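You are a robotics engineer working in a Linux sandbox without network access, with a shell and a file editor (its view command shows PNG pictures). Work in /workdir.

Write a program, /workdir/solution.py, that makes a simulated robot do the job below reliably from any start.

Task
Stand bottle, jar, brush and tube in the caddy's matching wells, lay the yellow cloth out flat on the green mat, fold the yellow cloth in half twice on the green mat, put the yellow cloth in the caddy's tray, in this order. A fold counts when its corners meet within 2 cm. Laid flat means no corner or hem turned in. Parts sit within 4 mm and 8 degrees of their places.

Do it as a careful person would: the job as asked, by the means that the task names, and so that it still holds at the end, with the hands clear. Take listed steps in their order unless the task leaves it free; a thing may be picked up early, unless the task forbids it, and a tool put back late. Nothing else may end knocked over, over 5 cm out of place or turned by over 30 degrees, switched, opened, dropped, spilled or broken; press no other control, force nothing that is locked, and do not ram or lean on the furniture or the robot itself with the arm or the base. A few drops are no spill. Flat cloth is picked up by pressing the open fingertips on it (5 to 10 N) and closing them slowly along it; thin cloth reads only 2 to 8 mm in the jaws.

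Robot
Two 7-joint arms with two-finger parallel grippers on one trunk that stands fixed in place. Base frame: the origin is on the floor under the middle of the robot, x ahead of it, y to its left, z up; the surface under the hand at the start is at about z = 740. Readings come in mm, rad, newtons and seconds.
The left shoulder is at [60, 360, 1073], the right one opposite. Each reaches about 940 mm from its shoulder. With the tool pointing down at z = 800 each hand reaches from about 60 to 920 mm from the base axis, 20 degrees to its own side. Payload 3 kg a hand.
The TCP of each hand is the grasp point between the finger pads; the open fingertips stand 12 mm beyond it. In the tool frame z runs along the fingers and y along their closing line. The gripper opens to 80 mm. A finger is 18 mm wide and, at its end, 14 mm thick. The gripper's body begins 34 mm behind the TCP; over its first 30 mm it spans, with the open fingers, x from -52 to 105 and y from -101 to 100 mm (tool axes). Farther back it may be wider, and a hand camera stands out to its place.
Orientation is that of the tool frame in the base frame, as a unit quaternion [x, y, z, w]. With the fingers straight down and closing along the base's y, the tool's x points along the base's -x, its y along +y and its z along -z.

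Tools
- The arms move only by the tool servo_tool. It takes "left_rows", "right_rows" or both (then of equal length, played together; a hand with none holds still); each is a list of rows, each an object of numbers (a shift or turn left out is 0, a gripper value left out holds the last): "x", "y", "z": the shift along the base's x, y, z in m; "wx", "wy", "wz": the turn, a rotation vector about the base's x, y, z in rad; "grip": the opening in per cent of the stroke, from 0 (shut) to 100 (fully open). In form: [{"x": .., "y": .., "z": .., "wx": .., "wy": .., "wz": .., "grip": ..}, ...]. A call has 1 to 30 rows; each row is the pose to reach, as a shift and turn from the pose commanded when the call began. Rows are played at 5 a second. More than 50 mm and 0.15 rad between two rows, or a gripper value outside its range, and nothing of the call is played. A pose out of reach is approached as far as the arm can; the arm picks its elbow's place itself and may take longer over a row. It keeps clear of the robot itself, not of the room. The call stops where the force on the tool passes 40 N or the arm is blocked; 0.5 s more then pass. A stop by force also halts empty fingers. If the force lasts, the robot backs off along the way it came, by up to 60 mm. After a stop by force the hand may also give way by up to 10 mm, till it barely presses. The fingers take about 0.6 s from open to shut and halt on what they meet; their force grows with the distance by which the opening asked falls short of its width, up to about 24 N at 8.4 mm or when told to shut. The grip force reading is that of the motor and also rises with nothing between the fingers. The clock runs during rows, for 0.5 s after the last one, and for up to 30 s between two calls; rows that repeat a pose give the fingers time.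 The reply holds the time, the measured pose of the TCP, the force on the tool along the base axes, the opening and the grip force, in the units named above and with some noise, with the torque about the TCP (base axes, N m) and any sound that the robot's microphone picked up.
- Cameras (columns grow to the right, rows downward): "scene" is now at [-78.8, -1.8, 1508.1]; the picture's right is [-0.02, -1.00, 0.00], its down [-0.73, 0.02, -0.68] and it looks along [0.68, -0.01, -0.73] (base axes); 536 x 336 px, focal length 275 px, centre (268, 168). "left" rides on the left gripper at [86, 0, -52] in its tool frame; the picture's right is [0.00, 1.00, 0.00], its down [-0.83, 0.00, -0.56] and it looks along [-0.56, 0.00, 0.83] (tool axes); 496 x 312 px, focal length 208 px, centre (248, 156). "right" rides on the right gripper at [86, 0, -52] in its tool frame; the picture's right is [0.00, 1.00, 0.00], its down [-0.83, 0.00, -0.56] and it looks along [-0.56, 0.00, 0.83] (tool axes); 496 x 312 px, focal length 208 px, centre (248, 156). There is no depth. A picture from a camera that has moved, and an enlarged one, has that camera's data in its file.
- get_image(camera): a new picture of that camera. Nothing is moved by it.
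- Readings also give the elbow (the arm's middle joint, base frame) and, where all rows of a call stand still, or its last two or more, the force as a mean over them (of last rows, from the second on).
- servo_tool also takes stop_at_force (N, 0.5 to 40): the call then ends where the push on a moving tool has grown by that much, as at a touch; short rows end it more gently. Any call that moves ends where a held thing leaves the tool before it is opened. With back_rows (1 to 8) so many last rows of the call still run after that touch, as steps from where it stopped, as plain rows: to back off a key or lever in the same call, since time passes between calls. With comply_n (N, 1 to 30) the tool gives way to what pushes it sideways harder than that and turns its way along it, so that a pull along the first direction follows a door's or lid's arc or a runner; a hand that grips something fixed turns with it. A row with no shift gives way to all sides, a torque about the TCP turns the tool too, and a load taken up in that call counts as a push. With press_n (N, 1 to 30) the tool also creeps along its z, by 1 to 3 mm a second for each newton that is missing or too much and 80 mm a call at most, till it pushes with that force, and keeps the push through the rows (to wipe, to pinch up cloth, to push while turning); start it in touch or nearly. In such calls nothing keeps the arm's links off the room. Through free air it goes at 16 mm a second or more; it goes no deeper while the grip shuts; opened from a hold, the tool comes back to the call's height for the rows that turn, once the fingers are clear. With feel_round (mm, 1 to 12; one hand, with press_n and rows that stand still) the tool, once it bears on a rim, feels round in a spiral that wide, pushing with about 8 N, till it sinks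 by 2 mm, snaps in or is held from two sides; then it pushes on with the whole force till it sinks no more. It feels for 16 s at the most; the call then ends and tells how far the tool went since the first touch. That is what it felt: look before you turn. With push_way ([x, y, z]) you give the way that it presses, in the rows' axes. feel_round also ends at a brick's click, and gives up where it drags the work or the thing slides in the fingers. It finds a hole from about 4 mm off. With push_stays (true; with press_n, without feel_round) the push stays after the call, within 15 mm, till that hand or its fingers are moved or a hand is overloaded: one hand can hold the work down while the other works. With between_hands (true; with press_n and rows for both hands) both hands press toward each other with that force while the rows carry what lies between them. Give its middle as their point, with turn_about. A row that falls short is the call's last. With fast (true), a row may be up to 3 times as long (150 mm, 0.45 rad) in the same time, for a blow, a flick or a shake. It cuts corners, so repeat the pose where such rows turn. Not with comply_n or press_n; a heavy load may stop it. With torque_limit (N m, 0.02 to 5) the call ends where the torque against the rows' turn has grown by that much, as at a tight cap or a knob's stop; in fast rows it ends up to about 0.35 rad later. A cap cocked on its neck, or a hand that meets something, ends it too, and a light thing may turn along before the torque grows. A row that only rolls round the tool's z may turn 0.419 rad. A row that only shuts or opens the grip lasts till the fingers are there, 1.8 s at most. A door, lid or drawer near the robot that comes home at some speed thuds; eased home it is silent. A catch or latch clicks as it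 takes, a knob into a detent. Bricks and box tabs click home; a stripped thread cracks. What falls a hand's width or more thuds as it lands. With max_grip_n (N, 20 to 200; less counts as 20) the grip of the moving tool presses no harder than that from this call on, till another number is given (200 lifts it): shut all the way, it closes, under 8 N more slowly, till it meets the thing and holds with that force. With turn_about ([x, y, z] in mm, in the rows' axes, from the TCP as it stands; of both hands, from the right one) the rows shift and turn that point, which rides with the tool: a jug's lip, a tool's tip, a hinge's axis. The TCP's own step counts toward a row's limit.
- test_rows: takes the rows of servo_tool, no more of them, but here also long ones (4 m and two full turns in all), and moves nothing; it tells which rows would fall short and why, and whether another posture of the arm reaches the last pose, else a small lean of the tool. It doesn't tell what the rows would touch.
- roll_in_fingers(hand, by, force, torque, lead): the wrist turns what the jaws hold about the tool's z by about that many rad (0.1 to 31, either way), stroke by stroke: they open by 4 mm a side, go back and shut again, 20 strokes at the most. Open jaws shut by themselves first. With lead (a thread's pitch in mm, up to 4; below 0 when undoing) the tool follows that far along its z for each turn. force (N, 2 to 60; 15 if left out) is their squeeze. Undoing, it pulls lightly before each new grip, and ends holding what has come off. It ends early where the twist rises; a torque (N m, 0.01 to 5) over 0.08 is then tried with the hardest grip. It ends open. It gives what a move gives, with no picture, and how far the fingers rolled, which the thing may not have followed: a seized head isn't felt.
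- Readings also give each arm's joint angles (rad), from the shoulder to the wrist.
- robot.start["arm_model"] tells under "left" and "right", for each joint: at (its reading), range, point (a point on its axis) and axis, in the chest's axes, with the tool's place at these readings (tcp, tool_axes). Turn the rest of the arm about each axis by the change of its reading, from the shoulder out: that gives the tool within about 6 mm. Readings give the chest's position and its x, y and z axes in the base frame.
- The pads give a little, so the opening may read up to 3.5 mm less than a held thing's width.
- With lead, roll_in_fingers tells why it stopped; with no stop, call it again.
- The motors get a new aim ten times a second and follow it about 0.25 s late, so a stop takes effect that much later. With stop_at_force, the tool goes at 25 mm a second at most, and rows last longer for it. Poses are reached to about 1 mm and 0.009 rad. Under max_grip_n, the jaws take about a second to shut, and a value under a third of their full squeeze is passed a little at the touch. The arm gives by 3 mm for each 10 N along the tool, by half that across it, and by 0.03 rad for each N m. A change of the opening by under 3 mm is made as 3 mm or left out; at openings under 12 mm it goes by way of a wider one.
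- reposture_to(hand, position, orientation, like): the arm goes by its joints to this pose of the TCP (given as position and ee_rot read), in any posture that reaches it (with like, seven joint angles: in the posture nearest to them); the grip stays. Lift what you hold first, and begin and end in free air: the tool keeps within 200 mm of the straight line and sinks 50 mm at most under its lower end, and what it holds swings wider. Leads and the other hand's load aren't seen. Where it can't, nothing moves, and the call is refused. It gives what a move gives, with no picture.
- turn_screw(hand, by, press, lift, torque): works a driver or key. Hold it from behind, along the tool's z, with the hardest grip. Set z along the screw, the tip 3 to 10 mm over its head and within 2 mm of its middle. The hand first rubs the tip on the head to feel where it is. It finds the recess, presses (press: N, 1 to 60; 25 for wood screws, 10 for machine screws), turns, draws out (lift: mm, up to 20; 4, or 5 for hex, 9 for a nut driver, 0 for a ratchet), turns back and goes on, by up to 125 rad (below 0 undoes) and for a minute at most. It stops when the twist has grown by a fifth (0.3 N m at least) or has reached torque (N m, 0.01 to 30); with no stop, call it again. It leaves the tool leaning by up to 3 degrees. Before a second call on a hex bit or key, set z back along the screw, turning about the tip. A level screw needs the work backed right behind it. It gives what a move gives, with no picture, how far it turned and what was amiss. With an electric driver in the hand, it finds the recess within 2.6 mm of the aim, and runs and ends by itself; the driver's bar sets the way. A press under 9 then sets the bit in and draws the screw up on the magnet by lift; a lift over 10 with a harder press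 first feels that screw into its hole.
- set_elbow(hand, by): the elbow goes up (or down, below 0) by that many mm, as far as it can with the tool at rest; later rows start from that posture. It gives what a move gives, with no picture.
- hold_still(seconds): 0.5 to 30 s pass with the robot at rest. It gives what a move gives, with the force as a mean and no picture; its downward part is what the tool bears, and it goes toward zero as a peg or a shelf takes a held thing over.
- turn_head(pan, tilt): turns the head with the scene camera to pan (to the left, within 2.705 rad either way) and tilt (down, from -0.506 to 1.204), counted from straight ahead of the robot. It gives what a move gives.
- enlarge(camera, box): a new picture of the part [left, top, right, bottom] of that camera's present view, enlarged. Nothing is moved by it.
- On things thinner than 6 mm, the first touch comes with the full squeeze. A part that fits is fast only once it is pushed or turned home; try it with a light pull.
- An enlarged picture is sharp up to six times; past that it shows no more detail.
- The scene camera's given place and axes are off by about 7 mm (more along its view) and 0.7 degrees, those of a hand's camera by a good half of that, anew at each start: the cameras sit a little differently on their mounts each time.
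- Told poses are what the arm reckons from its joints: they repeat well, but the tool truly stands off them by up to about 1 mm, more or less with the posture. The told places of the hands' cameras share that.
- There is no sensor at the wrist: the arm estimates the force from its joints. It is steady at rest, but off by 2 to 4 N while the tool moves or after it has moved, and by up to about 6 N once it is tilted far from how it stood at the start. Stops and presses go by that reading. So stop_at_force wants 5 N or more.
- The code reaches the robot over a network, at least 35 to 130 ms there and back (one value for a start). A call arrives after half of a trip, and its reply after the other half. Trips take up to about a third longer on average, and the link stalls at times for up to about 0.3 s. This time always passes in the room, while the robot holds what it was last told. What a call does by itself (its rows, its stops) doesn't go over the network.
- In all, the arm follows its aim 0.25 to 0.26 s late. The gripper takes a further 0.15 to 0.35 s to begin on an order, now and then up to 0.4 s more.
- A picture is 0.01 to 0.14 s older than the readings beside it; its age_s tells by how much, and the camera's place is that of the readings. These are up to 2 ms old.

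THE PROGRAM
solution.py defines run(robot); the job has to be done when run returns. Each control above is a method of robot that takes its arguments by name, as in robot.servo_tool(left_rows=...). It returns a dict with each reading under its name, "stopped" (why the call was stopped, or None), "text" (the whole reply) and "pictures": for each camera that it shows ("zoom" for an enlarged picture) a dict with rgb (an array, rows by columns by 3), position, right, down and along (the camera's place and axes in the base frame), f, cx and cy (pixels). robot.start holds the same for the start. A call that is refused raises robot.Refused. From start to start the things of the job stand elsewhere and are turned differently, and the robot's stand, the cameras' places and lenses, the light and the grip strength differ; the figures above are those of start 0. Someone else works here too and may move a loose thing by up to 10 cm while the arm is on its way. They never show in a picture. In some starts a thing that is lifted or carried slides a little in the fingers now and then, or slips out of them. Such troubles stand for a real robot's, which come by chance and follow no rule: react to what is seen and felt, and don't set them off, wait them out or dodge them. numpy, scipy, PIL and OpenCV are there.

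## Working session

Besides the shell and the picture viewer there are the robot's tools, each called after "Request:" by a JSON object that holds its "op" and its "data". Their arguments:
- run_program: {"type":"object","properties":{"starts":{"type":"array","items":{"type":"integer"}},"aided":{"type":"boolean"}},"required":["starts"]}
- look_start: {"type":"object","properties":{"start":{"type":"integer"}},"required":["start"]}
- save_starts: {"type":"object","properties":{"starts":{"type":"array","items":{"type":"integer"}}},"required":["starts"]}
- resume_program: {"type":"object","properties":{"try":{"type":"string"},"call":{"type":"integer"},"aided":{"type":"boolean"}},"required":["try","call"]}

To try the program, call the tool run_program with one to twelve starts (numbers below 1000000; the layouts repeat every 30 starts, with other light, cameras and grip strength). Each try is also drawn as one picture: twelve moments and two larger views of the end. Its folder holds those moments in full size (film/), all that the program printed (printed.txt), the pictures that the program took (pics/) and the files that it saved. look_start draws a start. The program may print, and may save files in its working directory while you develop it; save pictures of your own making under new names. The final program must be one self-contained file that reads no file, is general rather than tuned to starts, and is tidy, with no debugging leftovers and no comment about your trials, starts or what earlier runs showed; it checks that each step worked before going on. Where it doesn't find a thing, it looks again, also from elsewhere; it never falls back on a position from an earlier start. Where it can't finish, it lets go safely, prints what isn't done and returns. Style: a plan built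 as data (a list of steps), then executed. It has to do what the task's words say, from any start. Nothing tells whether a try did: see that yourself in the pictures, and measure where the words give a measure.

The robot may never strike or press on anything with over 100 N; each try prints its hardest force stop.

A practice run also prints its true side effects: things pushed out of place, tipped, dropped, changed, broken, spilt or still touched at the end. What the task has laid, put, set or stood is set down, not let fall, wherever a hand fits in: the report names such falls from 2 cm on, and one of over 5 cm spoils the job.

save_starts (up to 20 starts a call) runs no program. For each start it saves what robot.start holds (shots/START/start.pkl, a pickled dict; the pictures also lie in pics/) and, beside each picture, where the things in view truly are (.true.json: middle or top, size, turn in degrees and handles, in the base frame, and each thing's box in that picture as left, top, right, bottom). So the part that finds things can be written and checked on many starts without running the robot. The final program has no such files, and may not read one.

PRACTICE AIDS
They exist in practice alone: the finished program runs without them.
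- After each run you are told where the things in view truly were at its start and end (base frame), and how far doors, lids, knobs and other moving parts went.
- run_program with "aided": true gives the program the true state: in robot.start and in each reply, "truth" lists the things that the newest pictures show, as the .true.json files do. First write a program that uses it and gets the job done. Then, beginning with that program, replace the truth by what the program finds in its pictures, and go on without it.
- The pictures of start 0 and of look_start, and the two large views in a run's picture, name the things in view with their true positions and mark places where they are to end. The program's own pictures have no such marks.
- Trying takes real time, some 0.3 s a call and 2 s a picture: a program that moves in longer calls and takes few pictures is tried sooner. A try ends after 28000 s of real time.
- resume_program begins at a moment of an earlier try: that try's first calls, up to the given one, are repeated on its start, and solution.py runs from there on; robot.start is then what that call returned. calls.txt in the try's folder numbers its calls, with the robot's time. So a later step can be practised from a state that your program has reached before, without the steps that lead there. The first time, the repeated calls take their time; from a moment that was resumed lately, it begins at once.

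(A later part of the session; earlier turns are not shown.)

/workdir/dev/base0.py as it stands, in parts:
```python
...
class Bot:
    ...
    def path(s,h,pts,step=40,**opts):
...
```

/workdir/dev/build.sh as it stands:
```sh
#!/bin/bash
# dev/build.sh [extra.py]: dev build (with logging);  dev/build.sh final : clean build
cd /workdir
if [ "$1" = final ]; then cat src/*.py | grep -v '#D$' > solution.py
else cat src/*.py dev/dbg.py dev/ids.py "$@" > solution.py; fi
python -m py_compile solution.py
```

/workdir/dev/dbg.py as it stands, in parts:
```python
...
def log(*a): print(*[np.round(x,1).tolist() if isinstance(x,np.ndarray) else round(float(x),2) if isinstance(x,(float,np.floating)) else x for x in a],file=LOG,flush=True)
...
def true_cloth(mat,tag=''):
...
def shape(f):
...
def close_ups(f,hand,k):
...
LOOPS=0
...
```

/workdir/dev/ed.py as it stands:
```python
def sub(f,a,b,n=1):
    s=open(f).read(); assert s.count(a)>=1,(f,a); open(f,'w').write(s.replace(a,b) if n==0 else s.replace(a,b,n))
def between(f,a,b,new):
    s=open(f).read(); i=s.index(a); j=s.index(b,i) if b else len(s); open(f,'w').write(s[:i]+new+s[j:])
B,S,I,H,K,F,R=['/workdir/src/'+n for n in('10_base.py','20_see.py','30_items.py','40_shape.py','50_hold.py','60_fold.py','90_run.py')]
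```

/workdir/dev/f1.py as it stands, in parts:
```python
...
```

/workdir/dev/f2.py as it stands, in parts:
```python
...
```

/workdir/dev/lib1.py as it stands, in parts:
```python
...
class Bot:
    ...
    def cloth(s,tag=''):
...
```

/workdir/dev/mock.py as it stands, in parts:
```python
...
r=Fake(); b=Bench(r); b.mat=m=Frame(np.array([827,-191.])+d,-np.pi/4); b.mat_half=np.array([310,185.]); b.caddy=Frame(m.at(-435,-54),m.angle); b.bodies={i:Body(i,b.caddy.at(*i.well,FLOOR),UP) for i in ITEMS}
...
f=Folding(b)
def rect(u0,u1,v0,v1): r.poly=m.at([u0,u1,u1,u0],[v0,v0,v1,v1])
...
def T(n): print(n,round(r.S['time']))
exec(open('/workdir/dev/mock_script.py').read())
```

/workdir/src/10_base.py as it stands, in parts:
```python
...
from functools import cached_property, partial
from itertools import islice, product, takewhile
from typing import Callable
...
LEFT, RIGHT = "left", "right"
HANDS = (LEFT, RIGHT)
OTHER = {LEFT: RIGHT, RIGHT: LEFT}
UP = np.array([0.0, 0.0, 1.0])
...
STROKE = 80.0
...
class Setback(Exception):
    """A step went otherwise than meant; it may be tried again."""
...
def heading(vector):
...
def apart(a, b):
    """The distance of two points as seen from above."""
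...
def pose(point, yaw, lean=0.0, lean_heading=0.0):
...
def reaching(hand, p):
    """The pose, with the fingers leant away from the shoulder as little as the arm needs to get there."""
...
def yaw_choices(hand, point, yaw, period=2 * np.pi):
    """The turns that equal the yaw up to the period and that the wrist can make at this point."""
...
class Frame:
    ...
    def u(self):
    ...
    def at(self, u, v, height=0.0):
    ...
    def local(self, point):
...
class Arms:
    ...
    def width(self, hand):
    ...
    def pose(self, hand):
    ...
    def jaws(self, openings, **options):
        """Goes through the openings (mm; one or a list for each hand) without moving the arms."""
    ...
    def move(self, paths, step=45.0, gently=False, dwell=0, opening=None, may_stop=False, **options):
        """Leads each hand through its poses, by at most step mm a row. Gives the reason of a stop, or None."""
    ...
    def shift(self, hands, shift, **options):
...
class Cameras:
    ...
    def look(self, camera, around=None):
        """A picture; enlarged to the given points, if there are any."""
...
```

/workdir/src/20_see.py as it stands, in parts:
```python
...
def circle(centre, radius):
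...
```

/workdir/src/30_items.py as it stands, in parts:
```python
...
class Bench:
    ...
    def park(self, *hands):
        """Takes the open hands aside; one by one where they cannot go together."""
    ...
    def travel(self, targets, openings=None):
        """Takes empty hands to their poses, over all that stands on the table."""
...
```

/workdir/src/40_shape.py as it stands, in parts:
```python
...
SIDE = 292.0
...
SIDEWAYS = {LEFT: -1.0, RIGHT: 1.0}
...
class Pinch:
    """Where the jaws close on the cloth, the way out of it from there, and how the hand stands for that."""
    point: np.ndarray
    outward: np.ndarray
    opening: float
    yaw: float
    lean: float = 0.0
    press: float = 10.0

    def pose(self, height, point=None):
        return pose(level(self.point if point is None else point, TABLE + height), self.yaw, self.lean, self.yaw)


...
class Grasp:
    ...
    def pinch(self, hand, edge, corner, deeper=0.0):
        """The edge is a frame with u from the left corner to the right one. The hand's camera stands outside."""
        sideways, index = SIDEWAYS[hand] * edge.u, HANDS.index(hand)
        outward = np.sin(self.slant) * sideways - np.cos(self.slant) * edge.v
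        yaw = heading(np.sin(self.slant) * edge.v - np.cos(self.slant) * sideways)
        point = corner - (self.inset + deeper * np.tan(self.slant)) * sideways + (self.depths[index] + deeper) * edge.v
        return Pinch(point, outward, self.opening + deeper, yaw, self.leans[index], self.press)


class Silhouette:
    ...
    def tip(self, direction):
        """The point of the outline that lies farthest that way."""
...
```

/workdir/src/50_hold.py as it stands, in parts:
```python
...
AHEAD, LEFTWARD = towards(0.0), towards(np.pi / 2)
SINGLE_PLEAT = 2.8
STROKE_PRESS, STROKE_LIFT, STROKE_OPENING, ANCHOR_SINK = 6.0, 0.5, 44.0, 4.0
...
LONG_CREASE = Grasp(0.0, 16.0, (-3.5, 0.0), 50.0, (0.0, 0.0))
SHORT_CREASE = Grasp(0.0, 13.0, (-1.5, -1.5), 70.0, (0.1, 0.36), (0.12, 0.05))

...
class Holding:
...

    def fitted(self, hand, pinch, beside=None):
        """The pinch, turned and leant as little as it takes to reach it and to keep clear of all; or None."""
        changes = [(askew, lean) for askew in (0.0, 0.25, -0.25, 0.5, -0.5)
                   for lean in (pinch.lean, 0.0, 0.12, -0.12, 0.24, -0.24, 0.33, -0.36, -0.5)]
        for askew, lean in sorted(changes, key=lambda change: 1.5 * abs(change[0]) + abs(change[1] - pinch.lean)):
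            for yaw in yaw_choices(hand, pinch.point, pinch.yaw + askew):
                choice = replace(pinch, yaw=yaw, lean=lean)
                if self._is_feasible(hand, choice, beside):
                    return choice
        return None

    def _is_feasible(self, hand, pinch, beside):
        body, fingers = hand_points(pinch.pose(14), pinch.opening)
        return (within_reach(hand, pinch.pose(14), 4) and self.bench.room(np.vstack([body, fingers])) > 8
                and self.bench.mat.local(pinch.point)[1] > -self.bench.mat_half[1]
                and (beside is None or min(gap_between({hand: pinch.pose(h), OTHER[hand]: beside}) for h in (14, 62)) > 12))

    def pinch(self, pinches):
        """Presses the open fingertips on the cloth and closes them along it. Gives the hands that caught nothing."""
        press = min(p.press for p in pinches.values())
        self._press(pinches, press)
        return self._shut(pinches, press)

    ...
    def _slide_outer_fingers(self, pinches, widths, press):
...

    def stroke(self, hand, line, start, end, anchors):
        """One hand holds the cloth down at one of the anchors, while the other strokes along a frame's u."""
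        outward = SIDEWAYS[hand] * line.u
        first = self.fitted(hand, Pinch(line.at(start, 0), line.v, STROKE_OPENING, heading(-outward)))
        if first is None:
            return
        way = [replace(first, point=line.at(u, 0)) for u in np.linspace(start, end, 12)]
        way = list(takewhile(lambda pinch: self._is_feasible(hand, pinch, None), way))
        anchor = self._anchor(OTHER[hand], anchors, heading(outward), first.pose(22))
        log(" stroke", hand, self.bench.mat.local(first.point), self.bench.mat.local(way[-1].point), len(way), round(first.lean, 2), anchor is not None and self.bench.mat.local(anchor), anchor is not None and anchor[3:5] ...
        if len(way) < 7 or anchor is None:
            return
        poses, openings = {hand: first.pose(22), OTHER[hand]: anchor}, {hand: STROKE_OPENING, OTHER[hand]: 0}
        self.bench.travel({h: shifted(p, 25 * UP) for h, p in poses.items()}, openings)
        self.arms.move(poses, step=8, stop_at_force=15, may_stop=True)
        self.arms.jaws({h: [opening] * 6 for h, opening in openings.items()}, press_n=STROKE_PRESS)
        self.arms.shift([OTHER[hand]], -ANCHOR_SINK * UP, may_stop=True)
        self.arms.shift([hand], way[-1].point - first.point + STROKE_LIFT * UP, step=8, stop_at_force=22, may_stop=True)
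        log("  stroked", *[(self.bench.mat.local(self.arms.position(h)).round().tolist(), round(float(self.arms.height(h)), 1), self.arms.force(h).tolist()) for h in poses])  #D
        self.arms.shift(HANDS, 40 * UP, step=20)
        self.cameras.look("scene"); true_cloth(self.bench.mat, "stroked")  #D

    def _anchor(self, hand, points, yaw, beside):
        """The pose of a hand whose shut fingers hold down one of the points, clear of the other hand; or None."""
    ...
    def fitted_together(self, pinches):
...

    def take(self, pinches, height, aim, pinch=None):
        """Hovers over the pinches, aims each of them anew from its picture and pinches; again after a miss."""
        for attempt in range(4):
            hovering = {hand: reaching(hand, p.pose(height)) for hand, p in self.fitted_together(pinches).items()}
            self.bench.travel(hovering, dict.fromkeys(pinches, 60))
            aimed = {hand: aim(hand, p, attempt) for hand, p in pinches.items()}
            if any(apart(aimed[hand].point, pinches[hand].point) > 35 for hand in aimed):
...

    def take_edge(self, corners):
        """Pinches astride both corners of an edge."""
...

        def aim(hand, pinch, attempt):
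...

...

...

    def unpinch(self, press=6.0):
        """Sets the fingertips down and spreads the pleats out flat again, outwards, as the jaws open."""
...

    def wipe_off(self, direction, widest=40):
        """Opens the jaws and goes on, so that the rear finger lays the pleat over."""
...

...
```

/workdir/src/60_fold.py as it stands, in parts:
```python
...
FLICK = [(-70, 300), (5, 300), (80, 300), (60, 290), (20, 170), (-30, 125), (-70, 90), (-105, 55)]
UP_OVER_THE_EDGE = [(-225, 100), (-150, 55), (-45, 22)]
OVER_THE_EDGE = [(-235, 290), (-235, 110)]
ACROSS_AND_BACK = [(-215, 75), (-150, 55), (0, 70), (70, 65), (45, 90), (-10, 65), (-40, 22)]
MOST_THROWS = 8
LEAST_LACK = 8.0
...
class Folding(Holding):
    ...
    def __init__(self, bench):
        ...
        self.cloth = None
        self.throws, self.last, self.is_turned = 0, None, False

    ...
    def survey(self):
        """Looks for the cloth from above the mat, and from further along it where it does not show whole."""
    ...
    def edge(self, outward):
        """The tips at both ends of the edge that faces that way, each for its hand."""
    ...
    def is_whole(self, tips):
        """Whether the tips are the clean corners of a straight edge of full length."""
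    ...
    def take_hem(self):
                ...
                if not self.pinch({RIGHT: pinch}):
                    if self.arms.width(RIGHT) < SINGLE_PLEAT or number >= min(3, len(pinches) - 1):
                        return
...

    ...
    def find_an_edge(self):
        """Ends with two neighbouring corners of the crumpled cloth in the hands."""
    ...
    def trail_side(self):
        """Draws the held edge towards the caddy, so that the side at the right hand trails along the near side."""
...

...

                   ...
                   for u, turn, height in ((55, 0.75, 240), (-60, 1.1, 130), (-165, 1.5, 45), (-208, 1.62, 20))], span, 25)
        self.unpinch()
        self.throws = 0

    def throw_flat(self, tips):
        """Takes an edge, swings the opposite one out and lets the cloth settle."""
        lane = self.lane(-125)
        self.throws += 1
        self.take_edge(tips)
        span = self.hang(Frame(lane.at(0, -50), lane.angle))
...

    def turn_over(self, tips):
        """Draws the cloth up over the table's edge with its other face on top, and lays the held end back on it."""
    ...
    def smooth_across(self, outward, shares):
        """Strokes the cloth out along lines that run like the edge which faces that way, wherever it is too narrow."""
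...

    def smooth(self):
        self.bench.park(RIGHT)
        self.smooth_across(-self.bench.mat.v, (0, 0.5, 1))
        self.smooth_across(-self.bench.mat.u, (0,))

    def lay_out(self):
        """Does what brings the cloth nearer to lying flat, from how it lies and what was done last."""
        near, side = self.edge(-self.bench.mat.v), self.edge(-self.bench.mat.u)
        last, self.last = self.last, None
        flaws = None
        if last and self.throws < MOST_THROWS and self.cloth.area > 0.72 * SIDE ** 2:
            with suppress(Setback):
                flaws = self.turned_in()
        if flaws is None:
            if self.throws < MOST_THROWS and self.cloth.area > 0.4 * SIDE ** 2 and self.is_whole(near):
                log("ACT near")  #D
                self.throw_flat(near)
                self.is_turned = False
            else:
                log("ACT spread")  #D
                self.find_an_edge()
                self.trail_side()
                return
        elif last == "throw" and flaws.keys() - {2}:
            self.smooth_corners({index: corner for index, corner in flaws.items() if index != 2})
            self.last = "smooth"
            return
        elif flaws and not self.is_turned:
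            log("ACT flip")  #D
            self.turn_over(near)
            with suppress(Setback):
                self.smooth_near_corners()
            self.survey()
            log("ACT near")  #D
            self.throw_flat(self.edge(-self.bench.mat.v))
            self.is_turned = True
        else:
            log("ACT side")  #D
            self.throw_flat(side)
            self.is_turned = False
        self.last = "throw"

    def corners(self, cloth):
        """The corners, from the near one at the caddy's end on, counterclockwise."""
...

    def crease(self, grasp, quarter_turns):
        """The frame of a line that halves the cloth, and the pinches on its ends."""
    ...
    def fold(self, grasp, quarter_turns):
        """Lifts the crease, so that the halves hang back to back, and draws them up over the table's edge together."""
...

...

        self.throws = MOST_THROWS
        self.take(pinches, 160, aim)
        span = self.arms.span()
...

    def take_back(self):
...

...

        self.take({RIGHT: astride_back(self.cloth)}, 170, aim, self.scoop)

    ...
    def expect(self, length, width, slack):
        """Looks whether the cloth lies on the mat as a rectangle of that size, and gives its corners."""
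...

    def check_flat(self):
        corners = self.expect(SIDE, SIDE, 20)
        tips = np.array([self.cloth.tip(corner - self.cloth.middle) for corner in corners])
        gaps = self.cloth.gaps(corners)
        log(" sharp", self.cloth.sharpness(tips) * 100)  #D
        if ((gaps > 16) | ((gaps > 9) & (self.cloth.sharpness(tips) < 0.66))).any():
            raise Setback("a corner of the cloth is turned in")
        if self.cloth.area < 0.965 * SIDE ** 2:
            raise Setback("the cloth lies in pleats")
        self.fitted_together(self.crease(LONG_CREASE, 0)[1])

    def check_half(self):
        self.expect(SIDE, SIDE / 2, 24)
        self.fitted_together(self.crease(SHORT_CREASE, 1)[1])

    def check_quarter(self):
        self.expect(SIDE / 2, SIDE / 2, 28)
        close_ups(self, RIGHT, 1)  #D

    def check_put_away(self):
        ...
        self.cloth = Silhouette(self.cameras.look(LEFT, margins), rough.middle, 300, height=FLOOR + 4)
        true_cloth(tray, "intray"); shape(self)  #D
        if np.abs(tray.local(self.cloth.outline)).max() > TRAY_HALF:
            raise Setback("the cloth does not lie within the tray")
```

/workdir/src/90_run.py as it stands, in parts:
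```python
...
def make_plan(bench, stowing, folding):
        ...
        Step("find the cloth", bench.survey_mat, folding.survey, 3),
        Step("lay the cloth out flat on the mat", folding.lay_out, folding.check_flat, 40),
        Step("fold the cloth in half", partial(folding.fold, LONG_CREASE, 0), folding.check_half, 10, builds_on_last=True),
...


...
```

```bash
cd /workdir && grep -h " pinch" runs/03[678]_*/log.txt | awk '{for(i=1;i<=NF;i++){if($i=="lean")o=$(i-1); if($i=="w")w=$(i+1)}; print o, $2, w}' | sort -n | awk '{k=$1" "$2; a[k]=a[k]" "$3} END{for(k in a) if(length(a[k])<200) print k":"a[k]}' | sort -n; python dev/f1.py 036 038 | cut -c1-170; python dev/f2.py 038 | egrep "==|survey"
```

```text
pinched : 
38.0 pinched: 2.0 2.0 3.4 3.5 3.6 3.6
38.0 right: 2.0 2.0 3.4 3.5 3.6 3.6
40 right: 0.0 0.0 0.0 0.0 0.0 0.0 0.0 0.0 0.0 0.0 0.2 1.4 1.5 1.6 1.7 1.8 1.9 1.9 1.9 1.9 2.0 2.0 2.0 2.0 2.0 2.0 2.1 2.1 2.1 2.1 2.2 2.2 2.3 2.3 2.4 2.4 2.4 2.4 2.4 2.4 2.5 2.5 2.5 2.6 2.6 2.8 3.4
43.0 left: 1.9 2.0 2.0 2.1 2.2 2.2 2.2 2.3 2.4 2.4 2.4 2.5 2.5 2.6
43.0 pinched: 1.9 1.9 1.9 1.9 2.0 2.0 2.0 2.1 2.2 2.2 2.2 2.2 2.2 2.3 2.3 2.3 2.3 2.4 2.4 2.4 2.4 2.4 2.4 2.4 2.4 2.4 2.4 2.4 2.5 2.5 2.6 2.7
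43.0 right: 1.9 1.9 1.9 2.0 2.2 2.2 2.3 2.3 2.3 2.4 2.4 2.4 2.4 2.4 2.4 2.4 2.4 2.7
44.0 left: 2.4 2.4 2.4 2.5
44.0 pinched: 2.4 2.4 2.5 2.6
44.0 right: 2.4 2.4 2.5 2.6
46 left: 0.0 2.3 2.3 3.4
46 pinched: 0.0 0.0 0.0 1.9 10.8 2.2 2.3 2.3 2.3 2.4 2.4 2.4 2.4 2.7 3.4
46 right: 0.0 0.0 1.9 10.8 2.2 2.3 2.4 2.4 2.4 2.4 2.7
48.0 pinched: 2.1
48.0 right: 2.1
50.0 left: 2.2 2.2 2.3 2.3 2.4 2.4
50.0 pinched: 2.2 2.2 2.3 2.3 2.4 2.4
50.0 right: 2.2 2.2 2.3 2.3 2.4 2.4
52 left: 2.3
52 pinched: 2.3 2.4 2.6
52 right: 2.4 2.6
56.0 left: 11.0 3.4 4.1 8.6
56.0 pinched: 10.9 11.5 11.6 9.8
56.0 right: 10.9 11.5 11.6 9.8
70.0 left: 3.4 3.5 3.6 3.6 3.8 3.8
70.0 pinched: 3.6 3.8 4.0 4.0 4.1 4.5
70.0 right: 3.6 3.8 4.0 4.0 4.1 4.5
038_start1 flat [5, -4, 3] [2, 0, 6] [-13, -7, 12] [3, -4, 1] | top-bottom L [ 7 -8 -6] R [ 8 -2  7] vmin -173 #77
038_start13 flat [-1, 0, 4] [2, 1, 1] [5, -4, 6] [13, -21, 16] | top-bottom L [-2 -5  7] R [-4 -4  3] vmin -170 #86
038_start17 flat [3, 0, 8] [-1, 4, 5] [1, 4, 1] [1, 1, 2] | top-bottom L [ 14 -11   6] R [10 -1  4] vmin -174 #59
038_start17 flat [6, 2, 4] [-2, 6, 1] [2, 3, 1] [-3, -2, 5] | top-bottom L [ 6 -6  1] R [4 0 2] vmin -171 #93
038_start3 flat [3, 7, 14] [6, 8, 5] [-1, 1, 1] [-3, -3, 5] | top-bottom L [10  0 13] R [3 0 7] vmin -168 #62
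038_start5 flat [-3, 2, 6] [3, 2, 7] [-1, 0, 1] [1, -5, 14] | top-bottom L [ 0 -2  5] R [-1 -6  6] vmin -175 #79
038_start7 flat [-6, 7, 3] [5, 3, 5] [2, 0, 1] [-3, 3, 1] | top-bottom L [ 7 -3  3] R [ 2 -1  6] vmin -173 #64
038_start7 flat [-7, 0, 5] [1, 10, 1] [4, -1, 3] [2, 3, 4] | top-bottom L [-8 -1  4] R [-12   3   2] vmin -170 #128
038_start9 flat [-4, 3, 5] [-4, 2, 4] [-3, 3, 5] [0, -4, 14] | top-bottom L [-1 21  7] R [-7 -1  5] vmin -169 #64
038_start9 flat [-3, -1, 6] [2, 3, 1] [-5, -1, 10] [1, -5, 3] | top-bottom L [-5 -7  6] R [-5 -3  4] vmin -177 #129
== 038_start1 [('l', '56.0', '0.1', '11.0'), ('r', '56.0', '0.36', '11.6')]
   survey #85 [[-88,-161,1],[-254,-223,8],[-245,-209,20],[-81,-145,3]]
== 038_start13 [('l', '56.0', '0.1', '4.1'), ('r', '56.0', '0.36', '9.8')]
   survey #94 [[-112,-178,5],[-70,-147,1],[-59,-136,5],[-96,-157,3]]
== 038_start17 [('l', '70.0', '0.1', '3.8'), ('r', '70.0', '0.36', '4.5')]
   survey #101 [[-96,-167,3],[-102,-156,1],[-89,-144,4],[-90,-156,7]]
== 038_start3 [('l', '56.0', '0.1', '8.6'), ('r', '56.0', '0.36', '10.9')]
   survey #70 [[-185,-214,1],[-105,-160,11],[-112,-171,1],[-198,-208,1]]
== 038_start5 [('l', '56.0', '0.1', '3.4'), ('r', '56.0', '0.36', '11.5')]
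   survey #87 [[-169,-206,1],[-151,-204,1],[-90,-158,5],[-117,-172,1]]
== 038_start7 [('l', '70.0', '0.1', '3.5'), ('r', '70.0', '0.36', '4.1')]
   survey #72 [[-98,-170,1],[-94,-159,3],[-83,-129,1],[-91,-132,2]]
== 038_start7 [('l', '70.0', '0.1', '3.6'), ('r', '70.0', '0.36', '3.6')]
   survey #136 [[-97,-156,1],[-95,-153,2],[-87,-155,8],[-115,-107,1]]
== 038_start9 [('l', '70.0', '0.1', '3.6'), ('r', '70.0', '0.36', '4.0')]
   survey #72 [[-83,-157,1],[-93,-157,9],[-88,-140,1],[-95,-157,1]]
== 038_start9 [('l', '70.0', '0.1', '3.4'), ('r', '70.0', '0.36', '4.0')]
   survey #137 [[-106,-168,8],[-100,-153,4],[-91,-156,10],[-96,-149,1]]
```

```bash
cd /workdir && cat > tmp/e3.py <<'E'
import sys; sys.path.insert(0,'/workdir/dev')
from ed import *
between(K,'    def stroke(self, hand,','        poses, openings = {hand: first','''    def stroke(self, hand, line, start, end, anchors):
        """One hand holds the cloth down at one of the anchors, while the other strokes along a frame's u."""
        outward = SIDEWAYS[hand] * line.u
        ends = (Pinch(line.at(u, 0), line.v, STROKE_OPENING, heading(-outward)) for u in np.linspace(end, start, 12)[:6])
        last = next(filter(None, (self.fitted(hand, pinch, also_at=line.at(start, 0)) for pinch in ends)), None)
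        if last is None:
            log(" no stroke", hand)  #D
            return
        first = replace(last, point=line.at(start, 0))
        anchor = self._anchor(OTHER[hand], anchors, heading(outward), first.pose(22))
        log(" stroke", hand, self.bench.mat.local(first.point), self.bench.mat.local(last.point), round(abs(end - start)), round(first.lean, 2), anchor is not None and self.bench.mat.local(anchor), anchor is not None and anchor[3:5] * 10)  #D
        if anchor is None:
            return
''')
sub(K,'way[-1].point - first.point','last.point - first.point')
sub(K,'def fitted(self, hand, pinch, beside=None):','def fitted(self, hand, pinch, beside=None, also_at=None):')
sub(K,'''                if self._is_feasible(hand, choice, beside):
''','''                if self._is_feasible(hand, choice, beside) and (
                        also_at is None or self._is_feasible(hand, replace(choice, point=also_at), beside)):
''')
sub(B,'import islice, product, takewhile','import islice, product')
between(K,'    def take(self, pinches','    def take_edge','''    def take(self, pinches, height, aim, pinch=None, widths=(0, STROKE)):
        """Hovers over the pinches, aims each anew from its picture and pinches; again unless the pleat has such a width."""
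        for attempt in range(4):
            hovering = {hand: reaching(hand, p.pose(height)) for hand, p in self.fitted_together(pinches).items()}
            self.bench.travel(hovering, dict.fromkeys(pinches, 60))
            aimed = {hand: aim(hand, p, attempt) for hand, p in pinches.items()}
            if any(apart(aimed[hand].point, pinches[hand].point) > 35 for hand in aimed):
                raise Setback("the cloth is no longer where it lay")
            (pinch or self.pinch)(self.fitted_together(aimed))
            untidy = [hand for hand in aimed if hand in self.held and not widths[0] < self.arms.width(hand) < widths[1]]
            if untidy:
                log("ACT untidy")  #D
                self.unpinch(untidy)
            pinches = {hand: p for hand, p in aimed.items() if hand not in self.held}
            if not pinches:
                return
        raise Setback("the cloth could not be pinched up")

''')
between(K,'    def unpinch(self','    def wipe_off','''    def unpinch(self, hands=HANDS, press=6.0):
        """Sets the fingertips down and spreads the pleats out flat again, outwards, as the jaws open."""
        pinches = {hand: self.held.pop(hand) for hand in hands}
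        self.arms.jaws({hand: [0] * 6 for hand in hands}, press_n=press)
        self._slide_outer_fingers(pinches, lambda p: np.linspace(13, min(p.opening + 4, STROKE), 8), press)
        self.arms.shift(hands, 45 * UP, step=15)

''')
sub(K,'(-1.5, -1.5), 70.0, (0.1, 0.36), (0.12, 0.05))','(-6.5, -6.5), 70.0, (0.1, 0.36), (0.12, 0.05), widths=DOUBLE_PLEAT)')
sub(K,'SINGLE_PLEAT = 2.8','SINGLE_PLEAT, DOUBLE_PLEAT = (0.7, 2.8), (2.8, 5.5)')
sub(F,'< SINGLE_PLEAT or','< SINGLE_PLEAT[1] or')
sub(H,'''    press: float = 10.0

    @property''','''    widths: tuple = (0.7, 5.5)  # that the jaws read on a tidy pleat

    @property''')
sub(H,'self.leans[index], self.press)','self.leans[index])')
sub(H,'''    lean: float = 0.0
    press: float = 10.0
''','''    lean: float = 0.0
''')
sub(K,'''    def pinch(self, pinches):''','''    def pinch(self, pinches, press=10.0):''')
sub(K,'''        press = min(p.press for p in pinches.values())
''','')
sub(F,'self.take(pinches, 160, aim)','self.take(pinches, 160, aim, widths=grasp.widths)')
sub(F,'170, aim, self.scoop)','170, aim, self.scoop, (DOUBLE_PLEAT[0], STROKE))')
sub(F,'UP_OVER_THE_EDGE = [(-225, 100), (-150, 55), (-45, 22)]','UP_OVER_THE_EDGE = [(-260, 90), (-215, 72), (-150, 50), (-45, 22)]')
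sub(F,'MOST_THROWS = 8','MOST_THROWS = 5')
sub(F,'self.throws, self.last, self.is_turned = 0, None, False','self.throws, self.last = 0, None')
sub(F,'''        self.unpinch()
        self.throws = 0
''','''        self.unpinch()
''')
sub(F,'''        self.throws += 1
''','')
between(F,'    def smooth(self):','    def corners(self','''    def smooth(self):
        log("ACT iron")  #D
        self.bench.park(RIGHT)
        self.smooth_across(-self.bench.mat.v, (0, 0.5, 1))
        self.smooth_across(-self.bench.mat.u, (0,))

    def spread(self):
        log("ACT spread")  #D
        self.find_an_edge()
        self.trail_side()
        self.throws = 0

    def throw_near_edge(self):
        log("ACT near")  #D
        self.throw_flat(self.edge(-self.bench.mat.v))

    def throw_side(self):
        log("ACT side")  #D
        self.throw_flat(self.edge(-self.bench.mat.u))

    def throw_turned_over(self):
        """Brings the far corners near with their other face on top, where they can be stroked out."""
        log("ACT flip")  #D
        self.turn_over(self.edge(-self.bench.mat.v))
        self.survey()
        self.bench.park(RIGHT)
        self.smooth_across(-self.bench.mat.v, (0,))
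        self.survey()
        self.throw_near_edge()

    def has_far_corner_turned_in(self):
        with suppress(Setback):
            return self.cloth.gaps(self.corners(self.cloth)[2:]).max() > 13
        return True

    def next_move(self):
        """What brings the cloth nearer to lying flat, from how it lies and what was done last."""
        openness = self.cloth.area / SIDE ** 2
        if self.last in (self.throw_near_edge, self.throw_side, self.throw_turned_over) and openness > 0.7:
            return self.smooth
        if self.throws >= MOST_THROWS:
            return self.spread
        if self.last == self.smooth and openness > 0.8:
            is_stuck = self.has_far_corner_turned_in() and self.throws % 2
            return self.throw_turned_over if is_stuck else self.throw_side
        if openness > 0.4 and self.is_whole(self.edge(-self.bench.mat.v)):
            return self.throw_near_edge
        return self.spread

    def lay_out(self):
        move, self.last = self.next_move(), None
        self.throws += 1 if move != self.smooth else 0
        move()
        self.last = move

''')
sub(F,'''        self.throws = MOST_THROWS
        self.take(''','''        self.throws, self.last = MOST_THROWS, None
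        self.take(''')
between(F,'    def check_flat','    def check_quarter','''    def check_flat(self):
        corners = self.expect(SIDE, SIDE, 16)
        tips = np.array([self.cloth.tip(corner - self.cloth.middle) for corner in corners])
        gaps, sharpness = self.cloth.gaps(corners), self.cloth.sharpness(tips)
        log(" sharp", sharpness * 100)  #D
        if ((gaps > 15) | (sharpness < np.where(gaps > 9, 0.66, 0.645))).any():
            raise Setback("a corner of the cloth is turned in")
        if self.cloth.area < 0.97 * SIDE ** 2:
            raise Setback("the cloth lies in pleats")
        self.fitted_together(self.crease(LONG_CREASE, 0)[1])

    def check_half(self):
        self.survey(); close_ups(self, RIGHT, 0); close_ups(self, RIGHT, 1)  #D
        self.expect(SIDE, SIDE / 2, 24)
        self.fitted_together(self.crease(SHORT_CREASE, 1)[1])

''')
sub(F,'''        true_cloth(tray, "intray"); shape(self)  #D
''','''        true_cloth(tray, "intray"); shape(self); self.cameras.look(LEFT, circle(self.cloth.tip(tray.u - tray.v), 45)); self.cameras.look(LEFT, circle(self.cloth.tip(tray.u + tray.v), 45))  #D
''')
E
python tmp/e3.py; sed -i 's/Step("lay the cloth out flat on the mat", folding.lay_out, folding.check_flat, 40)/Step("lay the cloth out flat on the mat", folding.lay_out, folding.check_flat, 120)/' src/90_run.py; cat > dev/x_cloth.py <<'E'
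TIME_LIMIT=1000; LOOPS=3
E
cat dev/mock.py | head -60
```

```text
# smoke test of the motion code with a kinematic stand-in: python dev/mock.py [dx dy]
import sys,os,pickle; os.makedirs('/workdir/tmp/mock',exist_ok=True); os.chdir('/workdir/tmp/mock')
exec(open('/workdir/solution.py').read())
def keep(*a): pass
DBG['sid']=0
class Fake:
    class Refused(Exception): pass
    def __init__(s):
        s.start=pickle.load(open('/workdir/shots/0/start.pkl','rb')); s.S={k:v for k,v in s.start.items() if k not in('pictures','arm_model')}; s.S.update(stopped=None,text=''); s.poly=None; s.least=1e9; s.taut=240
    def servo_tool(s,left_rows=None,right_rows=None,**o):
        n=0; P={}
        for h,rows in ((LEFT,left_rows),(RIGHT,right_rows)):
            if not rows: continue
            assert 1<=len(rows)<=30 and n in(0,len(rows)); n=len(rows); k=3 if o.get('fast') else 1
            A=np.array([[0]*6]+[[r.get(c,0) for c in('x','y','z','wx','wy','wz')] for r in rows],float)
            assert np.linalg.norm(np.diff(A[:,:3],axis=0),axis=1).max()<=.05*k,'row too long'
            R=Rotation.from_rotvec(A[:,3:]); assert (R[1:]*R[:-1].inv()).magnitude().max()<=.15*k,'row turns too far'
            s.S[h+'_position']=list(np.array(s.S[h+'_position'])+1000*A[-1,:3]); s.S[h+'_ee_rot']=list((R[-1]*Rotation.from_quat(s.S[h+'_ee_rot'])).as_quat())
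            if o.get('press_n'): s.S[h+'_position'][2]=754
            g=[r['grip'] for r in rows if 'grip' in r]
            if g: assert 0<=min(g) and max(g)<=100; s.S[h+'_gripper_width']=max(g[-1]*.8,2.2); s.S[h+'_grip_force']=24*(g[-1]==0)
        if o.get('stop_at_force')==6 and right_rows and abs(right_rows[-1].get('z',0))<1e-6:
            d=np.subtract(s.S['right_position'],s.S['left_position']); s.S['right_position']=list(s.S['left_position']+unit(d)*s.taut); return dict(s.S,stopped='force')
        s.S['time']+=n*.2+.5; return dict(s.S)
    def hold_still(s,seconds): s.S['time']+=seconds; return dict(s.S)
    def pic(s,camera):
        if camera=='scene': p=dict(s.start['pictures']['scene'])
        else:
            R=Rotation.from_quat(s.S[camera+'_ee_rot']); p=dict(position=s.S[camera+'_position']+R.apply([86,0,-52]),right=R.apply([0,1,0]),down=R.apply([-.829,0,-.559]),along=R.apply([-.559,0,.829]),f=208,cx=248,cy=156,rgb=np.zeros((312,496,3)))
        v=View(p,0,np.ones(3)); px=np.stack(np.meshgrid(np.arange(v.rgb.shape[1]),np.arange(v.rgb.shape[0])),-1)+.5; X=v.on_level(px,742)[...,:2]
        im=np.full(v.rgb.shape,200,np.uint8); inside=v.rays(px)[...,2]<0
        for a,b in zip(s.poly,np.roll(s.poly,-1,0)): inside&=(b[0]-a[0])*(X[...,1]-a[1])-(b[1]-a[1])*(X[...,0]-a[0])>0
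        im[inside]=(210,170,30); p['rgb']=im; return p
    def get_image(s,camera): return dict(s.S,pictures={camera:s.pic(camera)})
    def enlarge(s,camera,box): return dict(s.S,pictures={'zoom':s.pic(camera)})
d=np.array([*map(float,sys.argv[1:3])] or [0,0])
r=Fake(); b=Bench(r); b.mat=m=Frame(np.array([827,-191.])+d,-np.pi/4); b.mat_half=np.array([310,185.]); b.caddy=Frame(m.at(-435,-54),m.angle); b.bodies={i:Body(i,b.caddy.at(*i.well,FLOOR),UP) for i in ITEMS}
b.cameras.white={c:np.full(3,200.) for c in('scene',LEFT,RIGHT)}
f=Folding(b)
def rect(u0,u1,v0,v1): r.poly=m.at([u0,u1,u1,u0],[v0,v0,v1,v1])
def tri(tip,d): r.poly=np.array([tip,tip-150*d+140*across(d),tip-150*d-140*across(d)])
_f=Arms.follow
def follow(s,samples,*a,**k):
    P={h:samples[h] if h in samples else [s.pose(h)]*len(next(iter(samples.values()))) for h in HANDS}
    g=min(gap_between({LEFT:l,RIGHT:q}) for l,q in zip(P[LEFT],P[RIGHT])); room=min(b.room(np.vstack(hand_points(p,s.width(h)))) for h in samples for p in samples[h])
    far=[h for h in samples for p in samples[h] if not within_reach(h,p,3) or p[5] not in yaw_choices(h,p,p[5])]
    if g<10 or room<6 or far: print('  !',[x.name for x in __import__('traceback').extract_stack()[1:-1]],'gap',round(g),'room',round(room),far[:1])
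    return _f(s,samples,*a,**k)
Arms.follow=follow
def T(n): print(n,round(r.S['time']))
exec(open('/workdir/dev/mock_script.py').read())
```

```bash
cd /workdir && cat > dev/mock_script.py <<'E'
DBG['bench']=b
r.reposture_to=lambda **k: dict(r.S)
b.survey_caddy=lambda:None
b.park(*HANDS); rect(-271,0,-148,114); f.survey(); f.last=f.throw_side; f.throws=1; f.lay_out(); T('iron'); f.survey(); f.lay_out(); T('side')
f.survey(); f.throw_turned_over(); T('flip')
rect(-271,21,-148,144); f.check_flat(); f.fold(LONG_CREASE,0); T('fold1')
rect(-307,-15,-172,-26); f.check_half(); 
try: f.fold(SHORT_CREASE,1)
except Setback as e: print(e)
f.fold(replace(SHORT_CREASE,widths=(0,9)),1); T('fold2')
print(''.join(l for l in open('log.txt') if ' stroke ' in l or 'ACT' in l))
E
dev/build.sh dev/x_cloth.py && python dev/mock.py && python dev/mock.py 0 70
```

```text
  ! ['<module>', 'lay_out', 'smooth', 'smooth_across', 'stroke', 'travel', 'move'] gap 22 room 40 ['right']
  ! ['<module>', 'lay_out', 'smooth', 'smooth_across', 'stroke', 'shift', 'move'] gap 23 room -5 []
iron 77
side 110
flip 202
fold1 233
the cloth could not be pinched up
fold2 323
ACT iron
 stroke left [-210.4, -110.1] [-296.4, -110.1] 86 0.0 [-35.4, -110.1] [-1.4, 1.4]
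 stroke right [-60.4, -110.1] [25.6, -110.1] 86 0.0 [-205.4, -110.1] [1.4, -1.4]
 stroke left [-210.4, -16.6] [-296.4, -16.6] 86 -0.12 [-34.4, -16.6] [-1.4, 1.4]
 stroke right [-60.4, -16.6] [26.6, -16.6] 87 0.0 [-205.4, -16.6] [1.4, -1.4]
 stroke left [-210.4, 76.9] [-281.6, 76.9] 87 -0.12 [-35.4, 76.9] [3.2, 1.0]
 stroke right [-60.4, 76.9] [10.8, 76.9] 87 -0.5 False False
 stroke left [-232.6, 54.1] [-233.7, 149.1] 95 0.0 [-230.8, -112.9] [0.0, 0.0]
 stroke right [-231.1, -86.9] [-230.1, -181.9] 95 0.0 [-232.9, 80.1] [0.0, -0.0]
ACT side
ACT flip
 stroke left [-210.4, -110.1] [-296.4, -110.1] 86 0.0 [-35.4, -110.1] [-1.4, 1.4]
 stroke right [-60.4, -110.1] [25.6, -110.1] 86 0.0 [-205.4, -110.1] [1.4, -1.4]
ACT near
ACT untidy
ACT untidy
ACT untidy
ACT untidy

  ! ['<module>', 'lay_out', 'smooth', 'smooth_across', 'stroke', 'shift', 'move'] gap 16 room -5 []
iron 67
side 101
flip 194
fold1 226
the cloth could not be pinched up
fold2 315
ACT iron
 stroke left [-210.4, -110.1] [-296.4, -110.1] 86 0.0 [-35.4, -110.1] [-1.4, 1.4]
 stroke right [-60.4, -110.1] [25.6, -110.1] 86 0.0 [-235.4, -110.1] [0.0, -0.0]
 stroke left [-210.4, -16.6] [-296.4, -16.6] 86 -0.12 [-34.4, -16.6] [-0.8, 1.6]
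 stroke right [-60.4, -16.6] [26.6, -16.6] 87 -0.12 False False
 stroke left [-210.4, 76.9] [-281.6, 76.9] 87 -0.12 [-35.4, 36.9] [2.2, 0.8]
 no stroke right
 stroke left [-232.6, 54.1] [-233.7, 149.1] 95 0.0 [-230.8, -112.9] [0.0, 0.0]
 stroke right [-231.1, -86.9] [-230.1, -181.9] 95 0.0 [-232.9, 80.1] [0.0, -0.0]
ACT side
ACT flip
 stroke left [-210.4, -110.1] [-296.4, -110.1] 86 0.0 [-35.4, -110.1] [-1.4, 1.4]
 stroke right [-60.4, -110.1] [25.6, -110.1] 86 0.0 [-235.4, -110.1] [0.0, -0.0]
ACT near
ACT untidy
ACT untidy
ACT untidy
ACT untidy
```

```bash
cd /workdir && cat > tmp/e4.py <<'E'
import sys; sys.path.insert(0,'/workdir/dev')
from ed import *
between(K,'    def fitted(self','    def _is_feasible','''    def fitted(self, hand, pinch, beside=None, origin=None):
        """The pinch, turned and leant as little as it takes to get there from the origin, clear of all; or None."""
        changes = [(askew, lean) for askew in (0.0, 0.25, -0.25, 0.5, -0.5)
                   for lean in (pinch.lean, 0.0, 0.12, -0.12, 0.24, -0.24, 0.33, -0.36, -0.5)]
        way = [pinch.point] if origin is None else np.linspace(pinch.point, origin, 6)
        for askew, lean in sorted(changes, key=lambda change: 1.5 * abs(change[0]) + abs(change[1] - pinch.lean)):
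            for yaw in yaw_choices(hand, pinch.point, pinch.yaw + askew):
                choice = replace(pinch, yaw=yaw, lean=lean)
                if all(self._is_feasible(hand, replace(choice, point=point), beside) for point in way):
                    return choice
        return None

''')
sub(K,'also_at=line.at(start, 0)','origin=line.at(start, 0)')
E
python tmp/e4.py; dev/build.sh dev/x_cloth.py && time python dev/mock.py | head -14
```

```text
  ! ['<module>', 'lay_out', 'smooth', 'smooth_across', 'stroke', 'travel', 'move'] gap 22 room 40 ['right']
iron 67
side 100
flip 192
fold1 224
the cloth could not be pinched up
fold2 313
ACT iron
 stroke left [-210.4, -110.1] [-296.4, -110.1] 86 0.0 [-35.4, -110.1] [-1.4, 1.4]
 stroke right [-60.4, -110.1] [25.6, -110.1] 86 0.0 [-205.4, -110.1] [1.4, -1.4]
 stroke left [-210.4, -16.6] [-296.4, -16.6] 86 -0.12 [-34.4, -16.6] [-1.4, 1.4]
 stroke right [-60.4, -16.6] [26.6, -16.6] 87 0.0 [-205.4, -16.6] [1.4, -1.4]
 stroke left [-210.4, 76.9] [-281.6, 76.9] 87 -0.12 [-35.4, 76.9] [3.2, 1.0]
 stroke right [-60.4, 76.9] [10.8, 76.9] 87 -0.5 False False
real	0m25.996s
user	0m24.615s
sys	0m1.214s
```

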